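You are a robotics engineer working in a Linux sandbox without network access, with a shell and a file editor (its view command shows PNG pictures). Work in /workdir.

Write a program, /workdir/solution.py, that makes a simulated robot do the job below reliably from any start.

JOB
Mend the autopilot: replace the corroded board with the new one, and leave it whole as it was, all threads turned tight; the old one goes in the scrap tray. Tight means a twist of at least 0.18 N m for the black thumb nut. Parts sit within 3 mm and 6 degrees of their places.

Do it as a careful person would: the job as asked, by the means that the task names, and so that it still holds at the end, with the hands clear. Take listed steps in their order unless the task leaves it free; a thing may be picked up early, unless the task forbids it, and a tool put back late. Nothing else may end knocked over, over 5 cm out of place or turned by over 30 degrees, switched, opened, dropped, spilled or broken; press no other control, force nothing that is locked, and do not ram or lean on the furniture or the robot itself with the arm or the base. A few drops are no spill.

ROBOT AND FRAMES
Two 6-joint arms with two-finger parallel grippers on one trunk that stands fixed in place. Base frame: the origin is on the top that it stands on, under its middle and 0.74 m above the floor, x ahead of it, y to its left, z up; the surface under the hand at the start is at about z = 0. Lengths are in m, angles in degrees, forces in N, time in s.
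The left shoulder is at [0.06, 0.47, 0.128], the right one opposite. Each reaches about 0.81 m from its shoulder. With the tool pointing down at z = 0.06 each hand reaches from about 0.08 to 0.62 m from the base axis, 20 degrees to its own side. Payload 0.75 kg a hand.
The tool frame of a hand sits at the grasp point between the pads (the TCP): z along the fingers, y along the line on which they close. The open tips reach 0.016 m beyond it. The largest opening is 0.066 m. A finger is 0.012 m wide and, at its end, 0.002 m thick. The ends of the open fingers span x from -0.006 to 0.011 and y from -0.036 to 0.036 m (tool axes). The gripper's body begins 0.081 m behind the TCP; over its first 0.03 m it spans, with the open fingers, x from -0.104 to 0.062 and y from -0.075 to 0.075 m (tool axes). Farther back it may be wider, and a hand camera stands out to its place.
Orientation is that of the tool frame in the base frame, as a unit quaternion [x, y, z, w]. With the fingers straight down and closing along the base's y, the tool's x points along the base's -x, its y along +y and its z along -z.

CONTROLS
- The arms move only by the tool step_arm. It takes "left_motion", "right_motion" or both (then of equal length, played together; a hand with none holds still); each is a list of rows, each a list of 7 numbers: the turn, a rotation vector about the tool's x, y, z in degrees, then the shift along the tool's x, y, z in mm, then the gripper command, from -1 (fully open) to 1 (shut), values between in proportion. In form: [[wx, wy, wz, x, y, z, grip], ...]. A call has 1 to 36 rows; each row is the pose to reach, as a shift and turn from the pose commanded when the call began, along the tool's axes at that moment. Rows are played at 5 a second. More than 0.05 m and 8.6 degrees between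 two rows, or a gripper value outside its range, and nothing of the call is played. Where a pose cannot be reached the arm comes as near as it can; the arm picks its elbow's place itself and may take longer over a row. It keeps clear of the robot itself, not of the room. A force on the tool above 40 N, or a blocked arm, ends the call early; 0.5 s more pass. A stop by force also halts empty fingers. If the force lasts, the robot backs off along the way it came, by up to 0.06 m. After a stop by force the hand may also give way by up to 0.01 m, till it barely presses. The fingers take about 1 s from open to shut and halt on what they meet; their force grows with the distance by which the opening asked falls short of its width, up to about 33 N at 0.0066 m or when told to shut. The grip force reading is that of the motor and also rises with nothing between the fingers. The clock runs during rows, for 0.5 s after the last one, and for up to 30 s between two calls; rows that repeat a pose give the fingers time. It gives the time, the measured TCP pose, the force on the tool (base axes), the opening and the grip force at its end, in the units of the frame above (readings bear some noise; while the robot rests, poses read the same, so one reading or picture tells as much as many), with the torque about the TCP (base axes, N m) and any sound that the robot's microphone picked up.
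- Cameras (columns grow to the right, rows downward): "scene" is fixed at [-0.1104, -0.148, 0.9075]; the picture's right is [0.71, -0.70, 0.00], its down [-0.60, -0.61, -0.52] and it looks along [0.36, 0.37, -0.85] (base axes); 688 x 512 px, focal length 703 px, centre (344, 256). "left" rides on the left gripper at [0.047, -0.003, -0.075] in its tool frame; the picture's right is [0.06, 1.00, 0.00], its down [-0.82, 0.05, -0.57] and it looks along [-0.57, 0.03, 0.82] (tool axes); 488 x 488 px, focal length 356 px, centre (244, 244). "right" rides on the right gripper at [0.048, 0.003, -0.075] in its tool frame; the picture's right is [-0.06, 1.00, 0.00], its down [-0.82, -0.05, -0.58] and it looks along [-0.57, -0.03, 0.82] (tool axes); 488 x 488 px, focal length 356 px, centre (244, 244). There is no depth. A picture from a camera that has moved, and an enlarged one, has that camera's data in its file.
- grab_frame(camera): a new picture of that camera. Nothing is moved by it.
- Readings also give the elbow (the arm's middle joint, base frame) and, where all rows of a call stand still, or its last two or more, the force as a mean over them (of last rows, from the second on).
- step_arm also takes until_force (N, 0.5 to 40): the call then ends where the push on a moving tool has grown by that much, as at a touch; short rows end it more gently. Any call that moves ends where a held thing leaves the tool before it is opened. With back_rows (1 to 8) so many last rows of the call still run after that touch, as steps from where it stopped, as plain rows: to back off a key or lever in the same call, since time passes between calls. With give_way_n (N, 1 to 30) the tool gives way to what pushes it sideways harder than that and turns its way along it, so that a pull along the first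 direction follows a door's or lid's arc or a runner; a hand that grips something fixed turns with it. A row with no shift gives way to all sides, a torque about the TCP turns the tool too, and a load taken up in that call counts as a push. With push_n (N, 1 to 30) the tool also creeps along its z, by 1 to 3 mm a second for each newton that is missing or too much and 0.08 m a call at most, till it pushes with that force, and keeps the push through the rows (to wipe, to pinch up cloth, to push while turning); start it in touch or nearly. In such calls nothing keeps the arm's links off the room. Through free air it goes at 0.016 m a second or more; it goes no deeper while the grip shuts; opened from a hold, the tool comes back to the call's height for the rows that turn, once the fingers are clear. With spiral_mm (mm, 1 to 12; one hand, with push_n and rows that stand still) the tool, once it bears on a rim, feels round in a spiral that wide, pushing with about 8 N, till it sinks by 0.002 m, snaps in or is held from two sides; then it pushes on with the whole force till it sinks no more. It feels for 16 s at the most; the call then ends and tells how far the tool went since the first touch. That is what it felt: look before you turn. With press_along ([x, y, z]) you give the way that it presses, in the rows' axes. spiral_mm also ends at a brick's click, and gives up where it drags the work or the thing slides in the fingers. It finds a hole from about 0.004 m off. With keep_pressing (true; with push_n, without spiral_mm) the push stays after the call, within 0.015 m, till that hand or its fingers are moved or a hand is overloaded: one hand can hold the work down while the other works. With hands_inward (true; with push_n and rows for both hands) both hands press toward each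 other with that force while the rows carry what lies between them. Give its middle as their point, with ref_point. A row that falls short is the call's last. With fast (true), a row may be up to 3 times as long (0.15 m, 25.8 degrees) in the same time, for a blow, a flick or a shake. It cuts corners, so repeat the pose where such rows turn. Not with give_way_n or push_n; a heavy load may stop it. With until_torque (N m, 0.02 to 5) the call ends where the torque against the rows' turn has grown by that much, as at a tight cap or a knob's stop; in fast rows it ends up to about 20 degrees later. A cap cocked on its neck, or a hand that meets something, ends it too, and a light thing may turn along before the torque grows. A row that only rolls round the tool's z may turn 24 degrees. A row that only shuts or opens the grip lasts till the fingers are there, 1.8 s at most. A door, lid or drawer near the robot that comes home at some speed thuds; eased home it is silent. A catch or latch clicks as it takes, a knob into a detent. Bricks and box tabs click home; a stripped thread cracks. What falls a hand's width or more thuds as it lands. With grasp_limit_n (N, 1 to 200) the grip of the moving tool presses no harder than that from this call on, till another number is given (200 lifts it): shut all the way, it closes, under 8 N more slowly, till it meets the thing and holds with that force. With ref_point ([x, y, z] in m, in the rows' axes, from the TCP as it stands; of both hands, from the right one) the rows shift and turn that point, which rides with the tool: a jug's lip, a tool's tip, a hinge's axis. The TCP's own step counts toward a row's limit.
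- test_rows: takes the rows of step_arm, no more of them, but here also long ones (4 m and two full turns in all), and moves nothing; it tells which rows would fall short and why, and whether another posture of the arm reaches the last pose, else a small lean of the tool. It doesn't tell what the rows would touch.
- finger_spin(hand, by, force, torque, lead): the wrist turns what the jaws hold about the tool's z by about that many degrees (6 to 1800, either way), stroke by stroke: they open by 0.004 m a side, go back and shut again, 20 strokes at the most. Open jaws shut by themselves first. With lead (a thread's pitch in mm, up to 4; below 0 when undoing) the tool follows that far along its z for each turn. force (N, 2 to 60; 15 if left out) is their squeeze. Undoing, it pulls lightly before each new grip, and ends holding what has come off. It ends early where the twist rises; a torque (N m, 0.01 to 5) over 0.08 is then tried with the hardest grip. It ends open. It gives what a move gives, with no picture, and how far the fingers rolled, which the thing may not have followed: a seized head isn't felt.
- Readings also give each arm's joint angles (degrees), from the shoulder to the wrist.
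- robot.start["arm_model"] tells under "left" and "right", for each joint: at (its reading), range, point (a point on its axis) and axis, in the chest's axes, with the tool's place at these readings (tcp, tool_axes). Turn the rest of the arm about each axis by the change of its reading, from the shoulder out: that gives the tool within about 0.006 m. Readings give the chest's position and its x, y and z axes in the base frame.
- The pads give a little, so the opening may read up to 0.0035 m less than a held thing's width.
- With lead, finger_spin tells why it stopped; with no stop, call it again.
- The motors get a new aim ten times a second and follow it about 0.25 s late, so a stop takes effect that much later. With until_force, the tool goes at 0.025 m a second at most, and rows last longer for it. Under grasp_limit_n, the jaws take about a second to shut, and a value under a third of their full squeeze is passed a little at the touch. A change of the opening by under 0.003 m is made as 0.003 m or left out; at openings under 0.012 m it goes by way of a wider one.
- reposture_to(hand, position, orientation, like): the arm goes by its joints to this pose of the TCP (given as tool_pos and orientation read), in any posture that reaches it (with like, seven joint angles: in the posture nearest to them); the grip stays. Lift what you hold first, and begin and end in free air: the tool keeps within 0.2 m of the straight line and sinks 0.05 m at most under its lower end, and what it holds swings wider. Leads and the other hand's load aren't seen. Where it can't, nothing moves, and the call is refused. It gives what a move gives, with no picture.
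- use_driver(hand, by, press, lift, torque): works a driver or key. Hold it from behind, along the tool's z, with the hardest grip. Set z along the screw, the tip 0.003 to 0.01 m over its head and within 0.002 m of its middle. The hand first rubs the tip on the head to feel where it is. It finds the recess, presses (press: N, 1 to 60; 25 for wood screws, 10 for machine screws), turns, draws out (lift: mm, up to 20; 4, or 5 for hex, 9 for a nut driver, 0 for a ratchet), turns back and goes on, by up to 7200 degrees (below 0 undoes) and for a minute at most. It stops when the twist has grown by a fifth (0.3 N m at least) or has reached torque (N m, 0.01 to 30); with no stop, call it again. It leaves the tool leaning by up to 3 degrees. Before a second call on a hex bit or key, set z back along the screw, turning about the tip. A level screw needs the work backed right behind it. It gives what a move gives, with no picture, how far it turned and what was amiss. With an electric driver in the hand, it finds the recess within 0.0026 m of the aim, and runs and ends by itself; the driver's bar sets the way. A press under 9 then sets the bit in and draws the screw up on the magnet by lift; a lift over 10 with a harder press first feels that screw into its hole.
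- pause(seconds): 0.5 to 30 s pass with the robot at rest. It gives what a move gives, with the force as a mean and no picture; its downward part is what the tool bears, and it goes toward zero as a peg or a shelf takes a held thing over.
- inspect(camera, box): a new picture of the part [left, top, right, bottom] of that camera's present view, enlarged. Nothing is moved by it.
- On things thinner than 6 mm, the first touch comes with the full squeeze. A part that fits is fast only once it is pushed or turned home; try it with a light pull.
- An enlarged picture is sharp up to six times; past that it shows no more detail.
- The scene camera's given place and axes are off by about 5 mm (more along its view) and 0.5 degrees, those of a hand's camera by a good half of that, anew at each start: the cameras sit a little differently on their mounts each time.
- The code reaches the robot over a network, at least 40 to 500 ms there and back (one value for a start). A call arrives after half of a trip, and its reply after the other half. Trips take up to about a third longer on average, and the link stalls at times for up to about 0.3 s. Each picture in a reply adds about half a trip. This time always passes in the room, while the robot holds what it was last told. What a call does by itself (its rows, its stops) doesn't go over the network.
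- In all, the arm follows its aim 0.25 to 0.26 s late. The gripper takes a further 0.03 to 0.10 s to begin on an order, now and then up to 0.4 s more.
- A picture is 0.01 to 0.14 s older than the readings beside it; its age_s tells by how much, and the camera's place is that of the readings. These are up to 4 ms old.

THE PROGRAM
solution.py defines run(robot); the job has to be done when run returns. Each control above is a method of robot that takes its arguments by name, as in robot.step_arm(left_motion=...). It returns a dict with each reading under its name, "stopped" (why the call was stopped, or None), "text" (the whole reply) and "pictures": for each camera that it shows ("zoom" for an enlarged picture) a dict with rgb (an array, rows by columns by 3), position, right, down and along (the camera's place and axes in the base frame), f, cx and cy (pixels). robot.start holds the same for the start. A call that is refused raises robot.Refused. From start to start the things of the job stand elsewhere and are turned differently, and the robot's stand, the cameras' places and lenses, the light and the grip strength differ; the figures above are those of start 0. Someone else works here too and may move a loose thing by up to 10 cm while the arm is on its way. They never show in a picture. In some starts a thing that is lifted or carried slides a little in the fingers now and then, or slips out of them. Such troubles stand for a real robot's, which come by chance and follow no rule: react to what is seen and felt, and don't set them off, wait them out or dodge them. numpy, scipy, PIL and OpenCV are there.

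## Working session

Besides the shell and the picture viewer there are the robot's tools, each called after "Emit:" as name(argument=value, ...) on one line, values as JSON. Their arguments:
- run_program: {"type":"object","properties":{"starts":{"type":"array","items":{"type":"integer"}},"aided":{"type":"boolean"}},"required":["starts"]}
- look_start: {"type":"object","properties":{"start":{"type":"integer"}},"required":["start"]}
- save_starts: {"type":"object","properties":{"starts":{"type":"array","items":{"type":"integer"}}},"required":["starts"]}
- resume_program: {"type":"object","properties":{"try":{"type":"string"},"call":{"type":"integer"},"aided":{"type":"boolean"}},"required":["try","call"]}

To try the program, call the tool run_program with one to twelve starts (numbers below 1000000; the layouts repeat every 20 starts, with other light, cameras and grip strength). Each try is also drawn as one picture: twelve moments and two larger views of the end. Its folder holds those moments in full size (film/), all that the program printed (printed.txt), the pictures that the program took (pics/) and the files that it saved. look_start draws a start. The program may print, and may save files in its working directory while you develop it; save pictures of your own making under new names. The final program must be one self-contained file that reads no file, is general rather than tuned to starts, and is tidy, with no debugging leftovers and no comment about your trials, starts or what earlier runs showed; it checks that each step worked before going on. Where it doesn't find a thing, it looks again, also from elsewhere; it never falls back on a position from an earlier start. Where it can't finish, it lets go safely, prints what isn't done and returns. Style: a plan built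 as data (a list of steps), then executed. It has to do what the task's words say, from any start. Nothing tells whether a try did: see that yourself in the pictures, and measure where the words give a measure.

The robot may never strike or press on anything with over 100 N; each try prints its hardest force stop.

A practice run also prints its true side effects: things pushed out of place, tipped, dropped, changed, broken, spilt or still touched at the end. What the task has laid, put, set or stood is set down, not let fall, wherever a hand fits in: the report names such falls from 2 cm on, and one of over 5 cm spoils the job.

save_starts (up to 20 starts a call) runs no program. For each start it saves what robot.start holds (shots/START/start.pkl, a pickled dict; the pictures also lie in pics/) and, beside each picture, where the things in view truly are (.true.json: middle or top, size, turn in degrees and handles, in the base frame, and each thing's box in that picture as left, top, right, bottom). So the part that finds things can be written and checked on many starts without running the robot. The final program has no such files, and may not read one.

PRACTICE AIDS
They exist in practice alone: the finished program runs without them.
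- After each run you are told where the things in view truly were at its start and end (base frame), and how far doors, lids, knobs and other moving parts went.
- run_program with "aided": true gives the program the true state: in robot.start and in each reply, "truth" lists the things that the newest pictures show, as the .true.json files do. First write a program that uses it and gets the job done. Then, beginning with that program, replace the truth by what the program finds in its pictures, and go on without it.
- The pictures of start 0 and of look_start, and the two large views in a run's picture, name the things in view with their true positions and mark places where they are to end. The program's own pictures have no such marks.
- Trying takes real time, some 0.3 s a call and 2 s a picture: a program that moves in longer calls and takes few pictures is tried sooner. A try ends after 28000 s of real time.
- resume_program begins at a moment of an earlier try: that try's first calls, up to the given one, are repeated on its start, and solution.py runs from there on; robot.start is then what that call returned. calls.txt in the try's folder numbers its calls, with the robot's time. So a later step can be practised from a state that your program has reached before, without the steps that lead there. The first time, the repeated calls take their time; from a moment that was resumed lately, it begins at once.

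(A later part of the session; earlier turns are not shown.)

```bash
cd /workdir && cat runs/048_start21/trace.txt | cut -c1-220 | tail -150; cat runs/048_start21/printed.txt | tail
```

```text
[66]   bearings left False  [ 0.  0.  0.  0.  0. -0.] at [453.2 267.1  63.2]
[66]   brought to [451.3 265.   13.3] up [0.9 0.5 0. ] tool z [ 0.7  0.4 -0.6] q [ 49.3  20.7 110.9 -66.8  57.5 116.8]
[67]   lower from [-0.4  0.7 44.2 -0.1  0.6  0.7] to [ 0.1  0.2  1.8 -0.2 -0.5 -0.2] push 11.4
[72]   find left nut left True 0.58,0.56/58 agr 1.00 [453.4 265.5  13.6] 30 moved [2.  0.5 0.3] err [-5.7  1.4 -0.1] yaw 1 tilt 90
[72]   choose left nut left lean 50 yaw 30 [-7.7  0.  20.4] [-0.5 -0.3 -0.8]
[75]   find left nut left True 0.67,0.63/44 agr 0.70 [453.8 263.7  11.1] 30 moved [ 0.4 -1.9  0.1] err [-5.3 -0.4 -2.5] yaw 1 tilt 90
[78]   find left nut left True 0.58,0.50/57 agr 0.56 [455.9 265.5  15.9] 30 moved [2.1 1.9 0.4] err [-3.2  1.5  2.4] yaw 1 tilt 90
[81]   lift left nut miss [-0.2 -0.3  0.3 -0.2 -0.2  0.2] op 26.2
[82]   set down left nut left 487
[85]   hold left nut 0.48,0.43/46 0.58,0.50/67 0.59,0.49/66 [ 0.4  0.   0.2 -0.1  0.   0.1] err [ 4.2 -1.4 -4.1] yaw 74 tilt 177
[85]   bearings left False  [ 0.  0.  0.  0.  0. -0.] at [ 104.2 -141.4   65.5]
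[85]   brought to [ 100. -150.    0.] up [0. 0. 1.] tool z [-0.4 -0.7 -0.6] q [ 77.6  37.3  80.2  55.9  38.6 -87.1]
[87]   lower from [ 0.2  1.7 44.9  0.1 -0.2 -0.2] to [-0.7 -1.7 -3.6 -0.7  0.5  0.1] push 8.7
[92]   find left nut left False 0.00,0.00/0
[92] PRINT   the left nut isn't where it was
[97]   bearings right True 0.85,0.83/175 [-3.5  1.6 -1.2  0.   0.2  0.2] at [  91.1 -216.1  288.2]
[97]   find left nut right True 0.86,0.77/27 agr 1.00 [  94.9 -154.6    0. ] -120 moved [-5.1 -4.6  0.1] err [ 1.  -2.8  0. ] yaw 74 tilt 180
[97] STEP 14 screw the left nut on tight t 272.9 wall 688
[98]   choose left nut NONE
[98]   choose left nut right lean 0 yaw 30
[100]   find left nut right True 0.75,0.70/49 agr 1.00 [  92.7 -154.4    0. ] -120 moved [-2.2  0.2  0.1] err [-1.3 -2.5  0. ] yaw 74 tilt 180
[103]   find left nut right True 0.62,0.58/57 0.62,0.58/57 0.40,0.30/18 agr 1.00 [  92.7 -153.6    0. ] -120 moved [-0.   0.8 -0.1] err [-1.3 -1.7  0. ] yaw 74 tilt 180
[105]   lift left nut miss [ 1.3 -0.4  0.3  0.  -0.   0.6] op 25.9
[106]   set down left nut right 175
[108]   hold left nut 0.59,0.54/64 0.66,0.64/70 0.66,0.63/70 [-0.2 -0.   0.6  0.1 -0.  -0. ] err [-1.  -1.5 -1. ] yaw 76 tilt 180
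[108]   bearings right False  [ 0.  0.  0. -0. -0.  0.] at [159.3   1.   66.3]
[108]   brought to [160.   0.   0.] up [0. 0. 1.] tool z [ 0.  0. -1.] q [ 78.2  29.2  79.8  -2.5  73.6 -72. ]
[109]   lower from [-0.1  0.6 45.9  0.2 -0.2 -0.3] to [-0.5 -0.7 -0.9  0.3 -0.1  0.2] push 9.5
[114]   find left nut right True 0.63,0.55/50 0.28,0.18/15 0.20,0.20/10 agr 1.00 [159.9  -0.6   0. ] 0 moved [-0.1 -0.6  0.1] err [-1.1 -1.7  0. ] yaw 76 tilt 180
[114]   choose left nut left lean 0 yaw -90
[117]   find left nut left True 0.68,0.63/45 agr 1.00 [161.7   1.2   0. ] 0 moved [1.8 1.8 0.2] err [0.8 0.1 0. ] yaw 76 tilt 180
[120]   find left nut left True 0.59,0.53/57 0.60,0.53/57 agr 1.00 [162.1   1.3   0. ] 0 moved [0.4 0.1 0.1] err [1.1 0.2 0. ] yaw 76 tilt 180
[122]   lift left nut miss [ 0.2  0.1  0.5 -0.1 -0.   0.1] op 26.2
[125]   hold left nut 0.57,0.50/64 0.56,0.49/62 0.56,0.49/62 [-0.  -0.   1.1  0.  -0.  -0. ] err [-1.2  1.5 -1.5] yaw 76 tilt 180
[125]   bearings left True 0.72,0.70/268 [ 0.2 -0.   0.1 -0.  -0.   0. ] at [314.   78.8 165.7]
[127]   hold left nut 0.61,0.55/68 0.62,0.59/67 0.63,0.59/68 [-0.1  0.   0.1 -0.  -0.  -0. ] err [-0.5  0.8 -1.6] yaw 76 tilt 180
[127]   bearings left True 0.74,0.72/290 [-0.2 -0.1  0.  -0.1 -0.  -0.1] at [315.3  80.  145.6]
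[128]   roll -159 twist -0.05 op 26.2 [315.2  80.2 143.3]
[132]   lower from [-0.1  0.7 14.7  0.1  0.2 -0.3] to [ 0.9 -0.4 -7.4 -0.4 -0.2  0.2] push 7.4
[133]   press 5 [1.2, -1.3, 1.8] [-0.  -0.   0.   0.   0.   0.2]
[134]   roll 160 twist 0.10 op 26.2 [316.1  79.1 123.8]
[135]   pull True rise [ 0.2 -0.2  7. ] force [-1.1, -0.2, -4.4]
[135] PRINT   the left nut hasn't caught its thread
[138]   hold left nut 0.59,0.52/66 0.62,0.58/69 [-0.3 -0.1  0.1  0.1 -1.1  0. ] err [-1.   0.8 -1.5] yaw 75 tilt 180
[138]   bearings left True 0.70,0.66/260 [ 0.2  0.  -0.1  0.1 -0.   0. ] at [313.3  80.3 166.8]
[140]   hold left nut 0.63,0.59/70 0.64,0.60/71 [ 0.1 -0.  -0.1  0.2  0.   0. ] err [-0.4  1.4 -2.1] yaw 76 tilt 179
[140]   bearings left True 0.73,0.71/285 [-0.1 -0.2  0.1 -0.1 -0.   0. ] at [315.6  77.5 146.2]
[141]   roll -160 twist -0.08 op 26.2 [315.2  78.  144.5]
[145]   lower from [-0.2 -0.5 13.7  0.  -0.3 -0.2] to [ 0.3 -0.4 -7.1 -0.4 -0.4  0.2] push 4.2
[146]   press 5 [-2.1, 1.8, 0.8] [ 0.1  0.1 -0.  -0.  -0.   0. ]
[147]   roll 160 twist 0.07 op 26.2 [315.6  79.2 124. ]
[148]   pull True rise [ 0.4 -0.5  7.8] force [-0.2, 1.7, -2.7]
[148] PRINT   the left nut hasn't caught its thread
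[149]   set down left nut left 1785
[151]   hold left nut 0.64,0.60/70 0.64,0.59/72 [-0.1  0.1  0.4 -0.2  0.   0. ] err [ 1.  -1.3 -1.6] yaw 75 tilt 178
[151]   bearings left False  [ 0.  0.  0.  0. -0.  0.] at [160.9  -1.   68. ]
[151]   brought to [160.   0.   0.] up [0. 0. 1.] tool z [ 0.  0. -1.] q [ 80.   30.   78.1  -4.1  73.3 -13.6]
[152]   lower from [ 0.9 -1.2 46.4 -0.1 -0.4  0.3] to [-0.6 -1.3 -1.6 -0.7 -0.1 -0.3] push 10.5
[157]   find left nut left True 0.59,0.53/45 0.51,0.29/10 agr 1.00 [158.6  -1.5   0. ] 0 moved [-1.4 -1.5 -0.1] err [ 0.7 -0.7  0. ] yaw 76 tilt 180
[157]   choose left nut left lean 0 yaw -90
[159]   find left nut left True 0.64,0.59/41 0.28,0.17/8 0.22,0.19/8 agr 1.00 [158.4  -1.8   0. ] 0 moved [-0.3 -0.3 -0.2] err [ 0.4 -0.9  0. ] yaw 76 tilt 180
[162]   find left nut left True 0.59,0.52/57 agr 1.00 [159.1  -1.2   0. ] 0 moved [0.7 0.5 0. ] err [ 1.1 -0.4  0. ] yaw 76 tilt 180
[164]   lift left nut miss [ 1.4  0.9 -1.3 -0.  -0.   0.2] op 26.2
[167]   hold left nut 0.60,0.53/69 0.62,0.55/69 0.62,0.55/70 [-0.2 -0.1  1.   0.1 -0.  -0. ] err [-0.8  0.8 -1.5] yaw 76 tilt 180
[167]   bearings left True 0.72,0.70/270 [-0.1  0.   0.  -0.   0.   0. ] at [314.1  81.  164.7]
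[169]   hold left nut 0.64,0.58/73 0.68,0.64/76 [-0.   0.  -0.1 -0.1 -0.  -0. ] err [-0.1  1.6 -1.1] yaw 76 tilt 180
[169]   bearings left True 0.72,0.70/284 [-0.1 -0.1 -0.1  0.   0.  -0. ] at [314.9  78.8 145.9]
[170]   roll -159 twist -0.04 op 26.2 [314.1  79.4 142.5]
[173]   lower from [-0.  -0.6 15.3 -0.2 -0.1 -0.5] to [ 0.2 -0.7 -7.2 -0.5 -0.1  0.2] push 10.6
[174]   press 5 [-0.7, 0.4, 2.1] [ 0.  0.  0. -0. -0. -0.]
[175]   roll 159 twist 0.08 op 26.2 [316.1  78.4 121.7]
[176]   pull True rise [ 0.4 -0.5  7.6] force [1.4, -3.8, -1.8]
[176] PRINT   the left nut hasn't caught its thread
[179]   hold left nut 0.61,0.56/69 0.63,0.58/71 [-0.2  0.   0.   0.1 -0.4  0. ] err [-0.4  1.5 -2.5] yaw 75 tilt 179
[179]   bearings left True 0.72,0.70/266 [ 0.1 -0.2  0.1 -0.1 -0.   0. ] at [314.6  79.6 167.8]
[181]   hold left nut 0.65,0.60/75 0.66,0.62/75 [-0. -0. -0.  0. -0.  0.] err [-0.9  1.2 -1.6] yaw 76 tilt 179
[181]   bearings left True 0.73,0.68/293 [-0.1  0.1 -0.2  0.1  0.  -0. ] at [314.1  80.5 143.3]
[182]   roll -159 twist -0.09 op 26.2 [313.4  81.6 140.7]
[185]   lower from [ 0.3  0.5 13.7 -0.1 -0.   0.2] to [ 0.1 -0.5 -7.7  0.1 -0.2 -0.2] push 10.5
[186]   press 5 [0.3, -0.6, 4.6] [-0.1 -0.1  0.  -0.  -0.  -0.2]
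[187]   roll 160 twist 0.08 op 26.2 [316.3  78.7 121.2]
[188]   pull True rise [-0.4 -0.5  5.9] force [1.3, -0.9, -3.5]
[188] PRINT   the left nut hasn't caught its thread
[189]   set down left nut left 1785
[191]   hold left nut 0.63,0.56/72 0.64,0.60/73 [-0.1  0.   0.   0.  -0.6 -0. ] err [ 0.6 -1.1 -1.9] yaw 75 tilt 179
[191]   bearings left False  [ 0.  0.  0.  0.  0. -0.] at [161.5   0.2  66.2]
[191]   brought to [160.   0.   0.] up [0. 0. 1.] tool z [ 0.  0. -1.] q [ 79.7  29.7  79.   -3.7  72.3 -13.6]
[192]   lower from [ 1.5 -0.8 47.  -0.6 -0.1  0.6] to [-0.3 -0.4 -1.4 -0.2  0.1 -0.3] push 10.8
[197]   find left nut left True 0.60,0.52/47 agr 1.00 [159.1  -1.    0. ] 0 moved [-0.9 -1.  -0.2] err [ 1.1 -0.1  0. ] yaw 75 tilt 180
[197]   choose left nut left lean 0 yaw -90
[199]   find left nut left True 0.63,0.58/42 0.24,0.20/8 0.25,0.17/8 agr 1.00 [159.1  -1.4   0. ] 0 moved [-0.  -0.4  0. ] err [ 1.1 -0.6 -0. ] yaw 75 tilt 180
[202]   find left nut left True 0.62,0.57/59 agr 1.00 [159.4  -1.1   0. ] 0 moved [0.3 0.4 0.4] err [ 1.4 -0.2  0. ] yaw 75 tilt 180
[204]   lift left nut miss [-0.7  0.5 -1.7  0.2 -0.  -0.1] op 26.2
[207]   hold left nut 0.61,0.55/70 0.63,0.59/73 [ 0.1 -0.1  1.3  0.2 -0.1 -0. ] err [-0.9  1.6 -2. ] yaw 75 tilt 180
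[207]   bearings left True 0.72,0.69/268 [ 0.   0.1  0.   0.  -0.  -0. ] at [317.1  81.1 164.1]
[209]   hold left nut 0.64,0.60/73 0.64,0.61/73 [ 0.   0.   0.  -0.1  0.   0. ] err [-0.1  1.3 -1.5] yaw 75 tilt 180
[209]   bearings left True 0.74,0.71/295 [-0.1 -0.2 -0.1 -0.  -0.  -0. ] at [313.8  78.5 144.5]
[210]   roll -160 twist -0.07 op 26.2 [313.4  78.6 142.4]
[214]   lower from [ 0.1  0.3 14.5  0.1 -0.1 -0.2] to [ 0.1 -1.3 -7.6 -0.4 -0.3  0.1] push 10.2
[215]   press 5 [2.1, -1.9, 4.7] [-0.1 -0.1  0.   0.   0.  -0. ]
[216]   roll 159 twist 0.11 op 26.2 [315.5  78.8 121.6]
[217]   pull True rise [ 0.  -0.6  6.6] force [0.4, 0.6, -3.6]
[217] PRINT   the left nut hasn't caught its thread
[220]   hold left nut 0.61,0.57/70 0.62,0.57/71 [-0.  -0.   0.1  0.1 -0.  -0. ] err [-0.6  0.5 -1.6] yaw 75 tilt 180
[220]   bearings left True 0.72,0.70/258 [-0.1  0.1 -0.   0.   0.   0. ] at [314.3  79.1 165.6]
[222]   hold left nut 0.65,0.60/75 0.65,0.62/74 [ 0.   0.  -0.1 -0.2 -0.   0. ] err [-0.4  1.6 -1.5] yaw 75 tilt 180
[222]   bearings left True 0.72,0.71/285 [-0.2  0.  -0.1  0.   0.  -0. ] at [313.4  79.2 144.4]
[223]   roll -159 twist -0.09 op 26.2 [313.3  79.9 142.5]
[227]   lower from [ 0.1  0.3 15.5 -0.1 -0.1  0. ] to [ 0.5 -0.4 -7.6 -0.1 -0.1 -0.1] push 8.4
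[228]   press 5 [2.1, -3.4, 6.3] [-0.1 -0.  -0.   0.   0.   0. ]
[229]   roll 160 twist 0.09 op 26.2 [315.5  78.9 121.5]
[230]   pull True rise [ 0.1 -0.7  8.1] force [1.8, -2.8, -1.6]
[230] PRINT   the left nut hasn't caught its thread
[231]   set down left nut left 1785
[233]   hold left nut 0.61,0.56/70 0.63,0.58/72 [-0.   0.   0.1  0.   0.   0. ] err [ 0.1 -0.7 -1.5] yaw 74 tilt 180
[233]   bearings left False  [ 0.  0.  0. -0.  0. -0.] at [161.1  -0.1  66.7]
[233]   brought to [160.   0.   0.] up [0. 0. 1.] tool z [ 0.  0. -1.] q [ 79.6  29.5  79.3  -3.5  71.8 -14. ]
[234]   lower from [ 1.1 -0.5 47.5 -0.1 -0.   0.3] to [-0.8 -0.6 -1.3 -0.1 -0.  -0.3] push 10.0
[239]   find left nut left True 0.64,0.59/51 0.42,0.27/6 agr 1.00 [159.6  -0.4   0. ] 0 moved [-0.4 -0.4  0.3] err [ 0.6 -0.5  0. ] yaw 75 tilt 180
[239]   choose left nut left lean 0 yaw -90
[241]   find left nut left True 0.65,0.57/42 0.33,0.16/10 0.23,0.19/8 agr 1.00 [159.3  -0.5   0. ] 0 moved [-0.3 -0.1  0.1] err [ 0.3 -0.6  0. ] yaw 75 tilt 180
[244]   find left nut left True 0.59,0.52/57 agr 1.00 [159.6  -0.2   0. ] 1 moved [0.3 0.2 0.2] err [ 0.6 -0.4 -0. ] yaw 76 tilt 180
[246]   lift left nut miss [ 0.6  0.  -0.4  0.1 -0.1 -0. ] op 26.2
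[249]   hold left nut 0.63,0.57/72 0.63,0.59/71 [-0.1 -0.1  0.8  0.2 -0.   0. ] err [-0.3  1.  -1.7] yaw 76 tilt 180
[249]   bearings left True 0.72,0.68/263 [ 0. -0.  0.  0. -0.  0.] at [313.8  80.3 166.2]
[251]   hold left nut 0.61,0.54/69 0.65,0.60/74 0.65,0.61/73 [-0.   0.   0.  -0.1  0.   0. ] err [-0.3  1.3 -1.8] yaw 76 tilt 180
[251]   bearings left True 0.75,0.73/295 [ 0.1  0.  -0.1  0.   0.   0. ] at [315.7  79.6 145.9]
[252]   roll -160 twist -0.05 op 26.2 [316.2  80.8 143.1]
[256]   lower from [-0.6 -0.5 16.3 -0.3 -0.  -0.2] to [ 0.2 -0.7 -7.4 -0.4 -0.2  0.2] push 10.8
[257]   press 5 [0.4, -0.5, 2.9] [ 0.  -0.1  0.   0.   0.  -0. ]
[258]   roll 160 twist 0.03 op 26.2 [315.7  79.1 122.3]
[259]   pull True rise [ 0.6 -1.5  9.3] force [2.5, -5.0, -0.9]
[259] PRINT   the left nut hasn't caught its thread
[262]   hold left nut 0.62,0.56/70 0.65,0.60/73 [-0.3  0.   0.2  0.1 -0.7 -0. ] err [-1.   0.4 -1.8] yaw 76 tilt 179
[262]   bearings left True 0.70,0.67/251 [ 0.   0.1 -0.   0.  -0.  -0. ] at [314.   78.  168.2]
[264]   hold left nut 0.62,0.56/70 0.63,0.58/71 [ 0.  -0.  -0.1  0.  -0.   0. ] err [-0.8  1.5 -1.9] yaw 76 tilt 179
[264]   bearings left True 0.73,0.69/292 [-0.1 -0.1 -0.  -0.   0.  -0. ] at [314.2  79.7 144.1]
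[265]   roll -159 twist -0.04 op 26.2 [312.9  79.4 142.1]
[268]   lower from [-0.   0.3 14.6  0.1  0.2 -0.1] to [ 0.1 -0.7 -7.5 -0.1 -0.1 -0.1] push 10.2
[269]   press 5 [0.0, -0.2, 3.5] [ 0.  -0.1  0.   0.   0.  -0. ]
[270]   roll 160 twist 0.08 op 26.2 [315.2  78.6 122.3]
[271]   pull True rise [ 0.5 -0.1  6.5] force [0.2, 1.2, -3.1]
[271] PRINT   the left nut hasn't caught its thread
[272]   set down left nut left 1785
[274]   hold left nut 0.65,0.61/74 0.65,0.61/73 [-0.1  0.  -0.  -0.1  0.   0. ] err [ 0.3 -1.7 -1.8] yaw 75 tilt 179
[274]   bearings left False  [ 0.  0.  0.  0.  0. -0.] at [160.2  -0.4  67.1]
[274]   brought to [160.   0.   0.] up [0. 0. 1.] tool z [ 0.  0. -1.] q [ 79.9  29.9  78.5  -3.9  72.9 -13.9]
[275]   lower from [ 0.2 -0.6 47.2  0.1 -0.2  0.1] to [-0.6 -1.6 -1.3 -0.6 -0.   0.2] push 9.4
[280]   find left nut left True 0.56,0.51/44 0.47,0.39/7 agr 1.00 [159.   -2.4   0. ] 0 moved [-1.  -2.4 -0.2] err [ 0.  -0.5  0. ] yaw 75 tilt 180
[281] PRINT STOPPED 8 tries have failed
[92]   the left nut isn't where it was
[135]   the left nut hasn't caught its thread
[148]   the left nut hasn't caught its thread
[176]   the left nut hasn't caught its thread
[188]   the left nut hasn't caught its thread
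[217]   the left nut hasn't caught its thread
[230]   the left nut hasn't caught its thread
[259]   the left nut hasn't caught its thread
[271]   the left nut hasn't caught its thread
[281] STOPPED 8 tries have failed
```

```bash
cd /workdir && cat src/h_job.py
```

```text
# ---------------------------------------------------------------- the job

TRIES = 8
FULL_ROLL = 160.0
TIGHT = 0.28
TABLE_HOVER = 45.0
STAND_OFF = shift(z=-90)


class Places:
    """Poses at which a thing may be set down, in the frame of what it goes on, and their costs."""

    def __init__(self, on, poses, costs=0.0):
        self.on, self.poses = on, poses.reshape(-1, 4, 4)
        self.costs = np.broadcast_to(costs, poses.shape[:-2]).ravel()

    @property
    def frame(self):
        return self.on.pose if self.on else np.eye(4)


def lettering(view, T):
    """The white print on the handle of a board at T, seen from straight above."""
    points = grid(np.arange(-22, 22.1, 0.4), np.arange(-5.2, 5.3, 0.4), [66])
    pixels = view.project(apply(T, points)).astype(np.float32).reshape(-1, 27, 2)
    return cv2.remap(view.tone.min(axis=2), pixels[..., 0], pixels[..., 1], cv2.INTER_LINEAR)


class Job:
    def __init__(self, robot):
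        self.robot, self.bench = robot, Bench()
        self.autopilot = self.bench.autopilot
        self.arms = [Arm(robot, "left"), Arm(robot, "right")]
        self.first_view = View(robot.start["pictures"]["scene"])
        self.print_on_old, self.searches = None, 0

    # ---- getting about

    def other(self, arm):
        return self.arms[arm is self.arms[0]]

    def obstacles(self, arm):
        other = self.other(arm)
        centres, radii = other.body(other.pose, other.q, other.opening)
        hand = box((centres - radii[:, None])[:-3].min(axis=0), (centres + radii[:, None])[:-3].max(axis=0))
        return self.bench.boxes() + [hand]

    def park(self, arm):
        """Takes the hand high up to its own side, looking toward the middle."""
        side = np.sign(arm.chain.shoulder[1])
        goal = shift(270, 410 * side, 290) @ turn(z=-90 * side) @ DOWN
        if not near(arm.pose, goal, 40, 20):
            arm.travel(goal, self.obstacles(arm))

    def go(self, arm, goal):
        self.park(self.other(arm))
        if not near(arm.pose, goal, 6, 3):
            arm.travel(goal, self.obstacles(arm))

    # ---- looking

    def overview(self, masked=True):
        """A picture from the scene camera; the robot is masked, as parts of it pass for nuts or for bare table."""
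        view = View(self.robot.grab_frame(camera="scene")["pictures"]["scene"], self.first_view.white)
        if masked:
            robot = [TRUNK, ARM_BASES, *(arm.silhouette() for arm in self.arms)]
            view.blockers = [(shape, inv(view.pose)) for shape in robot]
        return view

    def lookouts(self, thing):
        """Arms and poses from which to look, and how far from the thing's last place: near it first, then all over."""
        close = [] if thing.pose is None else [thing.pose[:2, 3]] * 3
        wide = [*grid([150, 420], [-130, 130]), *grid([300], [-400, 400]), *grid([520], [-330, 330])]
        for k, aim in enumerate(close + wide):
            arm = min(self.arms, key=lambda arm: norm(arm.chain.shoulder[:2] - aim))
            x, y = aim - arm.chain.shoulder[:2]
            heading = np.degrees(np.arctan2(y, x)) + ((0, 65, -65)[(k + self.searches) % 3] if k < len(close) else 0)
            goal = arm.chain.within_reach(shift(*aim) @ turn(z=heading) @ shift(x=-70, z=290) @ DOWN)
            q = arm.joints_for(goal)
            if np.isfinite(arm.chain.strain(q)) and arm.room(goal, q, self.bench.boxes(), WIDE_OPEN) > 0.5:
                yield arm, goal, SHOVE if k < len(close) else np.inf

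    def views(self, thing):
        """Pictures in which to look for a thing: from the hands' cameras and at last from the scene camera."""
        lookouts = list(self.lookouts(thing))
        self.searches += 1
        for arm, goal, reach in lookouts:
            self.go(arm, goal)
            if not arm.load:
                arm.fingers_to(WIDE_OPEN)
            view = arm.look()
            if self.autopilot.pose is not None and thing is not self.autopilot:
                self.bench.take_bearings(view, arm)
            yield view, arm, reach
        self.withdraw()
        yield self.overview(), None, np.inf

    def seek(self, thing):
        if thing.slipped and thing is self.bench["cover"]:
            return self.seek_fallen(thing)
        return any(thing.slipped and self.bench.fallen_back(view, thing) or self.bench.find(view, arm, thing, reach)
                   for view, arm, reach in self.views(thing))

    def seek_fallen(self, cover):
        """The cover may have landed any way up. Closes in on it wherever some of it shows."""
        last, patches, rng = cover.pose, [], np.random.default_rng(0)
        for _ in range(4):
            aim = cover.pose
            for view, _, _ in self.views(cover):
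                if self.bench.fallen_back(view, cover) or self.bench.find_fallen(view, cover, last, patches, rng):
                    return True
                if not near(aim, cover.pose, 60):
                    break
        return False

    def sight(self, arm, root):
        """Learns from a picture how the hand stands to a thing."""
        view, before = arm.look(), root.pose
        if root is self.autopilot:
            if not self.bench.take_bearings(view, arm) and not arm.load:
                self.withdraw()
                self.bench.take_bearings(arm.look(), arm)
                raise Mishap("the autopilot can't be made out")
        elif not self.bench.find(view, arm, root) or not near(before, root.pose, 35, 20):
            root.lose(before)
            raise Mishap(f"the {root.name} isn't where it was")
        return view

    # ---- choosing arm, grasp and place

    def hovers(self, thing, on):
        return thing.hovers if on is self.autopilot else (TABLE_HOVER,)

    def effort(self, arm, thing, tools, on):
        """The cost of holding the thing with the tool at these poses, of lifting it, and of the way to it."""
        poses = shift(z=[[5], [self.hovers(thing, on)[0]]]) @ tools
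        poses = np.concatenate([poses, arm.chain.within_reach(tools[None] @ STAND_OFF)])
        q = arm.joints_for(poses, 1)
        strain = arm.chain.strain(q)
        cost, ok = np.full(len(tools), np.inf), np.isfinite(strain).all(axis=0)
        room = arm.room(poses[:, ok], q[:, ok], self.bench.boxes(thing), thing.grasps.opening)
        costs = strain[:, ok] + 4 * np.maximum(1 - room, 0) ** 2
        cost[ok] = np.where(room.min(axis=0) < 0.25, np.inf, costs[:2].sum(axis=0))
        if on is self.autopilot:
            cost += np.sum((self.autopilot.pose - tools)[..., :2, 3] * tools[..., :2, 0], axis=-1) / 100
            cost[thing.threaded & (tools[..., 2, 2] > -0.99)] = np.inf
        return cost

    def place_costs(self, arm, thing, grasp, places):
        return self.effort(arm, thing, places.frame @ places.poses @ grasp, places.on) + places.costs

    def choose(self, thing, places):
        """The arm and the grasp with which the thing is best taken to one of the places, if there are any."""
        grasps, choices = thing.grasps, []
        for arm in self.arms:
            costs = grasps.costs + self.effort(arm, thing, thing.pose @ grasps.poses, thing.on)
            for k in np.argsort(costs)[:np.isfinite(costs).sum()]:
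                if costs[k] < min((choice[0] for choice in choices), default=np.inf):
                    choices.append((costs[k] + self.place_costs(arm, thing, grasps.poses[k], places).min(), arm, k))
        cost, arm, k = min(choices, key=lambda choice: choice[0], default=(np.inf, None, 0))
        return (arm, grasps.poses[k]) if np.isfinite(cost) else None

    def spots(self, thing, rests=None):
        """Free places on the table, upright or in one of the rests; the nearer to the autopilot the better."""
        rests, leeway = (thing.stances, 1.5) if rests is None else (rests, 3.0)
        poses = pose(grid(np.arange(100, 481, 30), np.arange(-450, 451, 30), [0]))[:, None] @ rests
        free = distances(apply(poses, thing.shape.frame), self.bench.boxes(thing)[1:]).min(axis=-1)
        wanted = 100 if thing.shape.frame[:, 2].max() > 80 else 70
        away = norm(gap(self.autopilot.pose, poses)[..., :2], axis=-1)
        costs = 8 * np.maximum(1 - free / wanted, 0) ** 2 + away / 400
        keep = (free > 25) & (costs < costs.min() + leeway)
        return Places(None, poses[keep], (costs + norm(rotvec(rests), axis=-1) / 450)[keep])

    def stopovers(self, thing, rests, places):
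        """Free places on the table from which the thing can be taken on to one of the places."""
        spots = self.spots(thing, rests)
        onward = np.full(len(spots.poses), np.inf)
        for arm in self.arms:
            for grasp, cost in zip(thing.grasps.poses, thing.grasps.costs):
                cost += self.place_costs(arm, thing, grasp, places).min()
                if np.isfinite(cost):
                    onward = np.minimum(onward, cost + self.effort(arm, thing, spots.poses @ grasp, None))
        best = np.argsort(spots.costs + onward)
        best = np.r_[best[:150], best[150:np.isfinite(onward).sum():7]]
        return Places(None, spots.poses[best], (spots.costs + onward)[best])

    def seats(self, thing):
        return Places(self.autopilot, thing.seat @ turn(z=np.arange(0, 360, 30) if thing.threaded else 0))

    def in_tray(self):
        x, y, yaw = grid([-18, 0, 18], [-18, 0, 18], np.arange(0, 360, 15)).T
        return Places(self.bench["tray"], shift(x, y, TRAY_FLOOR) @ turn(z=yaw), np.hypot(x, y) / 40)

    # ---- taking and setting down

    def survey_for(self, thing, places):
        """Brings the hand that is to move the thing to where it sees all of it."""
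        choice = self.choose(thing, places) or self.choose(thing, self.stopovers(thing, thing.rests, places))
        if not choice:
            if thing.root is not self.autopilot:
                thing.root.lose(thing.root.pose)
            raise Mishap(f"neither arm has the room and the reach to move the {thing.name}")
        arm, grasp = choice
        self.go(arm, arm.chain.within_reach(thing.pose @ grasp @ STAND_OFF))
        arm.fingers_to(WIDE_OPEN)
        return arm, grasp, self.sight(arm, thing.root)

    def approach(self, thing, places):
        """Brings the fingers, by sight, to just over the thing."""
        arm, grasp, _ = self.survey_for(thing, places)
        arm.fingers_to(thing.grasps.opening)
        arm.glide(thing.backed_off(thing.pose @ grasp, 27))
        self.sight(arm, thing.root)
        return arm, grasp

    def descend(self, arm, thing, grasp):
        goal = thing.pose @ grasp
        if not near(arm.pose, thing.backed_off(goal, 27), 6, 4):
            arm.glide(thing.backed_off(goal, 27), pace=8)
        arm.glide(goal, pace=8)
        arm.settle(goal, within=1.2)

    def grip(self, arm, thing):
        arm.fingers_to(0)
        if all(abs(arm.opening - width) > 3.5 for width in thing.grasps.widths):
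            raise Mishap(f"the fingers missed the {thing.name}")

    def lift(self, arm, thing, grasp):
        """Takes the gripped thing up; the pads have lined it up with the hand but for sliding and swinging."""
        off = inv(arm.pose) @ thing.pose @ grasp
        arm.carry(thing, shift(off[0, 3], 0, off[2, 3]) @ turn(y=rotvec(off)[1]) @ inv(grasp))
        hovers = thing.hovers if thing.tumbled else self.hovers(thing, thing.on)
        goal = shift(z=hovers[0]) @ thing.pose @ inv(arm.hold)
        thing.put(None)
        arm.glide(goal, pace=9)

    def holder(self, thing):
        return next((arm for arm in self.arms if arm.load is thing), None)

    def take(self, thing, places):
        """Takes the thing in a grasp that suits one of the places; if need be, it is set down in between."""
        for _ in range(3):
            arm = self.holder(thing)
            if not arm:
                arm, grasp = self.approach(thing, places)
                self.descend(arm, thing, grasp)
                self.grip(arm, thing)
                self.lift(arm, thing, grasp)
            if np.isfinite(self.place_costs(arm, thing, inv(arm.hold), places).min()):
                return arm
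            self.set_down(arm, self.stopovers(thing, thing.rests, places))
        raise Mishap(f"no grasp of the {thing.name} suits its place")

    def bring(self, arm, places):
        """Carries the load to just over the best of the places, by sight. Returns that place."""
        costs = self.place_costs(arm, arm.load, inv(arm.hold), places)
        if np.isinf(costs.min()):
            raise Mishap(f"the {arm.load.name} can't be brought to its place in this grasp")
        local = places.poses[costs.argmin()]
        for k, height in enumerate(self.hovers(arm.load, places.on)):
            goal = shift(z=height) @ places.frame @ local @ inv(arm.hold)
            arm.glide(goal, pace=9) if k else self.go(arm, goal)
            self.sight(arm, places.on or self.autopilot)
        return local

    def seat(self, arm, T, height, allowed, easing=0.0):
        """Lowers the load from that height to T; where it sits up more than allowed, tries a little to each side."""
        for k, aside in enumerate(((0, 0), (0, 0), (-1.3, 0), (1.3, 0), (0, -1.2), (0, 1.2), (-2.6, 0), (2.6, 0))):
            offset = pose(turn(z=yaw_of(arm.pose @ DOWN))[:3, :2] @ aside)
            if k:
                arm.glide(shift(z=height + 8) @ offset @ T @ inv(arm.hold), pace=9)
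                self.bench.take_bearings(arm.look(), arm)
            goal = offset @ T @ inv(arm.hold)
            arm.settle(shift(z=height) @ goal, within=max(allowed - 4, 0.6))
            if arm.lower(goal) < allowed + k * easing:
                return
        raise Mishap(f"the {arm.load.name} won't go down into its place")

    def let_go(self, arm, local, on):
        thing = arm.load
        arm.press(0)
        arm.carry(None)
        thing.put(local, on)
        self.draw_back(arm, thing)

    def draw_back(self, arm, thing):
        """Opens the hand, lifts it off the thing and sees that this has stayed in its place."""
        arm.fingers_to(thing.grasps.opening)
        arm.retreat(thing.backed_off(arm.pose, 60))
        arm.fingers_to(WIDE_OPEN)
        view = self.sight(arm, thing.root)
        if thing.on is self.autopilot:
            self.bench.check_seat(view, thing)

    def set_down(self, arm, places):
        local = self.bring(arm, places)
        allowed, easing = (2.5, 0.0) if places.on is self.autopilot else (8.0, 5.0)
        self.seat(arm, places.frame @ local, self.hovers(arm.load, places.on)[-1], allowed, easing)
        self.let_go(arm, local, places.on)

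    # ---- threads

    def regrip(self, arm, nut, roll, place):
        """Lets go of the nut, rolls back, draws the tool toward the place and grips again."""
        arm.fingers_to(38)
        arm.roll_to(roll, np.clip(0.6 * (place - arm.pose[:3, 3]), -2, 2) + 0.15 * UP * np.sign(roll))
        self.grip(arm, nut)

    def comes_off(self, arm):
        """Whether the gripped nut follows a light pull."""
        start = arm.pose
        arm.glide(shift(z=7) @ start, free=False)
        if arm.pose[2, 3] > start[2, 3] + 3:
            return True
        arm.press(0)
        return False

    def come_down_rolled(self, arm, nut, grasp, roll):
        """Grips the nut on its stud with the last joint at that angle. Returns the grasp."""
        arm.roll_to(roll)
        grasp = grasp @ turn(z=yaw_of(inv(nut.pose @ grasp) @ arm.pose))
        self.descend(arm, nut, grasp)
        arm.press(0)
        self.grip(arm, nut)
        return grasp

    def tighten(self, arm, nut):
        """Turns the nut down in strokes till the twist rises, then on in small steps till it is tight."""
        idle = [0.1]
        for _ in range(16):
            nut.put(shift(z=max(nut.local[2, 3] - nut.seat[2, 3] - 0.9, 0)) @ nut.seat, self.autopilot)
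            self.regrip(arm, nut, -FULL_ROLL, apply(nut.pose, nut.grasps.poses[0, :3, 3]))
            if not arm.roll_to(FULL_ROLL, -0.9 * UP, until_torque=0.1) and arm.twist < np.median(idle) + 0.1:
                idle.append(arm.twist)
                continue
            self.regrip(arm, nut, -FULL_ROLL, apply(nut.pose, nut.grasps.poses[0, :3, 3]))
            twists = []
            while len(twists) < 2 or (twists[-1] > 0.1 and len(twists) < 14):
                arm.roll_to(arm.roll + 8)
                twists.append(arm.twist - np.median(idle))
                if len(twists) > 1 and min(twists[-2:]) > TIGHT - 0.03 or twists[-1] > TIGHT + 0.08:
                    return
        raise Mishap(f"the {nut.name} doesn't get tight")

    def turn_over(self, arm, nut):
        """Rights a nut that is held upside down in two quarter turns, between which it stands on its rim."""
        arm.rise(nut.hovers[0])
        arm.carry(nut, arm.hold @ ON_HEAD)
        on_rim = self.stopovers(nut, turn(z=np.arange(0, 360, 30)) @ ON_RIM, self.spots(nut))
        self.set_down(self.take(nut, on_rim), on_rim)
        self.lay_aside(nut)

    # ---- the steps of the plan

    def survey(self, *things):
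        for thing in things:
            self.bench.find(self.first_view, None, thing)
        self.withdraw()
        view = self.overview(masked=False)
        for thing in things:
            if not self.bench.find(view, None, thing) and thing.pose is None and not self.seek(thing) and thing.needed:
                raise Stuck(f"the {thing.name} is nowhere to be seen")
        for arm in self.arms:
            self.withdraw()
            self.bench.take_bearings(arm.look(), arm)

    def unscrew(self, nut):
        if not nut.fast:
            return
        arm, grasp = self.approach(nut, self.spots(nut))
        self.come_down_rolled(arm, nut, grasp, FULL_ROLL)
        for _ in range(16):
            arm.roll_to(-FULL_ROLL, 0.9 * UP)
            nut.put(shift(z=min(nut.local[2, 3] - nut.seat[2, 3] + 0.9, 6)) @ nut.seat, self.autopilot)
            hold = inv(arm.pose) @ nut.pose
            if nut.local[2, 3] > nut.seat[2, 3] + 5 and self.comes_off(arm):
                break
            self.regrip(arm, nut, FULL_ROLL, apply(nut.pose, grasp[:3, 3]))
        else:
            raise Mishap(f"the {nut.name} doesn't come off")
        nut.put(inv(self.autopilot.pose) @ arm.pose @ hold, self.autopilot)
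        nut.fast = False
        self.lift(arm, nut, grasp @ turn(z=yaw_of(inv(nut.pose @ grasp) @ arm.pose)))

    def lay_aside(self, thing):
        if thing.on is self.autopilot or thing.tumbled or self.holder(thing):
            self.set_down(self.take(thing, self.spots(thing)), self.spots(thing))

    def pick_out(self, old, *others):
        """The board to be replaced is the one of the new board's colour."""
        _, _, view = self.survey_for(old, self.spots(old))
        handle = grid(range(-30, 31, 3), [-4, 0, 4], [66])
        green = [view.evidence("green", apply(board.pose, handle)).mean() for board in (old, *others)]
        if max(green) < 0.25:
            raise Mishap("no board matches the new one")
        if np.argmax(green):
            found = others[np.argmax(green) - 1]
            old.seat, found.seat = found.seat, old.seat
            for board in (old, found):
                board.put(board.seat, self.autopilot)
        self.bench["new board"].seat = old.seat
        self.print_on_old = lettering(view, old.pose)

    def scrap(self, board, tray):
        if board.on is not tray:
            self.set_down(self.take(board, self.in_tray()), self.in_tray())
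        inside = grid(range(-56, 57, 4), range(-56, 57, 4), [20])
        for view, arm, reach in self.views(tray):
            found = self.bench.find(view, arm, tray, reach)
            if found and np.sum(view.evidence("green", apply(tray.pose, inside)) > 0) > 8:
                return
        raise Stuck(f"the {board.name} isn't seen in the tray")

    def tell_ends(self, board):
        """The board is keyed: its lettering has to read the same way as the old one's did."""
        _, _, view = self.survey_for(board, self.seats(board))
        pattern = self.print_on_old[8:-8, 3:-3]
        prints = [lettering(view, board.pose @ turn(z=yaw)) for yaw in (0, 180)]
        match = [cv2.matchTemplate(seen, pattern, cv2.TM_CCOEFF_NORMED).max() for seen in prints]
        if match[1] > match[0]:
            board.root.put(board.root.pose @ turn(z=180))

    def plug_in(self, board):
        arm = self.take(board, self.seats(board))
        local = self.bring(arm, self.seats(board))
        self.seat(arm, self.autopilot.pose @ local, 14, allowed=4.0)
        for newtons in (14, 20, 26, 31, 35):
            arm.press(newtons)
            if "snap" in arm.heard or "click" in arm.heard:
                return self.let_go(arm, local, self.autopilot)
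        raise Mishap(f"the {board.name} doesn't snap in")

    def put_back(self, thing):
        self.set_down(self.take(thing, self.seats(thing)), self.seats(thing))

    def screw_on(self, nut):
        if nut.fast:
            arm, grasp = self.approach(nut, self.seats(nut))
            self.come_down_rolled(arm, nut, grasp, -FULL_ROLL)
        else:
            arm = self.take(nut, self.seats(nut))
            self.bring(arm, self.seats(nut))
            arm.roll_to(-FULL_ROLL)
            T = self.autopilot.pose @ shift(z=6) @ nut.seat
            self.seat(arm, T @ turn(z=yaw_of(inv(T) @ arm.pose @ arm.hold)), nut.hovers[-1] - 6, allowed=4.5)
            arm.press(5)
            arm.roll_to(FULL_ROLL, until_torque=0.15)
            if self.comes_off(arm):
                if nut.dropped:
                    self.turn_over(arm, nut)
                raise Mishap(f"the {nut.name} hasn't caught its thread")
            arm.carry(None)
            nut.put(shift(z=5) @ nut.seat, self.autopilot)
            nut.fast = True
        self.tighten(arm, nut)
        nut.put(nut.seat, self.autopilot)
        self.draw_back(arm, nut)

    def withdraw(self):
        for arm in self.arms:
            self.park(arm)

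    # ---- when something goes wrong

    def put_away(self, arm):
        """Sets the load down where it is safe: the new board on its stand, else on the table."""
        thing, places = arm.load, Places(self.bench["stand"], ON_STAND @ turn(z=[0]))
        if thing is not self.bench["new board"] or np.isinf(self.place_costs(arm, thing, inv(arm.hold), places).min()):
            places = self.spots(thing, thing.rests)
        self.set_down(arm, places)

    def recover(self, empty):
        """Brings the hands into free air, finds what has gone astray, and empties the hands if asked to."""
        for arm in self.arms:
            if arm.load:
                arm.rise(max(arm.load.seat[2, 3] + arm.load.hovers[0] - (arm.pose @ arm.hold)[2, 3], 0))
            elif arm.pose[2, 3] < 180:
                arm.press(0)
                arm.fingers_to(max(arm.opening, 40))
                arm.rise(60)
        for thing in self.bench.loose():
            if thing.lost and not self.seek(thing):
                raise Stuck(f"the {thing.name} is nowhere to be seen")
        for arm in self.arms:
            if arm.load and empty:
                self.put_away(arm)

    def perform(self, action, names):
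        for attempt in range(TRIES):
            try:
                if attempt:
                    self.recover(empty=attempt % 2 == 0)
                elif not any(arm.load for arm in self.arms) and self.bench.loose():
                    self.bench.refresh(self.overview())
                return action(self, *(self.bench[name] for name in names))
            except Mishap as mishap:
                print(f"  {mishap}")
        raise Stuck(f"{TRIES} tries have failed")

    def let_down(self):
        """Lowers what a hand still holds straight down till it is borne, and lets go of it there."""
        for arm in self.arms:
            if arm.load:
                goal = shift(z=-apply(arm.pose @ arm.hold, arm.load.shape.frame)[:, 2].min()) @ arm.pose
                arm.glide(shift(z=90) @ goal)
                arm.lower(goal, depths=(5, 20, 40))
                arm.press(0)
                arm.carry(None)
                arm.fingers_to(WIDE_OPEN)
                arm.rise(100)

    def give_up(self):
        for action in (lambda: self.recover(empty=True), self.withdraw, self.let_down, self.withdraw):
            try:
                action()
            except (Mishap, Stuck) as trouble:
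                print(f"  {trouble}")


PLAN = [
    ("find the things", Job.survey, ["autopilot", "leaflet", "tray", "stand"]),
    ("undo the left nut", Job.unscrew, ["left nut"]),
    ("lay the left nut aside", Job.lay_aside, ["left nut"]),
    ("undo the right nut", Job.unscrew, ["right nut"]),
    ("lay the right nut aside", Job.lay_aside, ["right nut"]),
    ("lift off the cover", Job.lay_aside, ["cover"]),
    ("lift off the bar", Job.lay_aside, ["bar"]),
    ("pick out the corroded board", Job.pick_out, ["old board", "second board", "third board"]),
    ("put the corroded board in the tray", Job.scrap, ["old board", "tray"]),
    ("see which way round the new board stands", Job.tell_ends, ["new board"]),
    ("plug in the new board", Job.plug_in, ["new board"]),
    ("put the bar back", Job.put_back, ["bar"]),
    ("put the cover back", Job.put_back, ["cover"]),
    ("screw the right nut on tight", Job.screw_on, ["right nut"]),
    ("screw the left nut on tight", Job.screw_on, ["left nut"]),
    ("take the hands clear", Job.withdraw, []),
]


def run(robot):
    job = Job(robot)
    for number, (words, action, names) in enumerate(PLAN):
        print(words)
        try:
            job.perform(action, names)
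        except Stuck as trouble:
            job.give_up()
            print(f"Stopped: {trouble}. Not done: " + "; ".join(step[0] for step in PLAN[number:]))
            return
    print("The autopilot is mended.")
```

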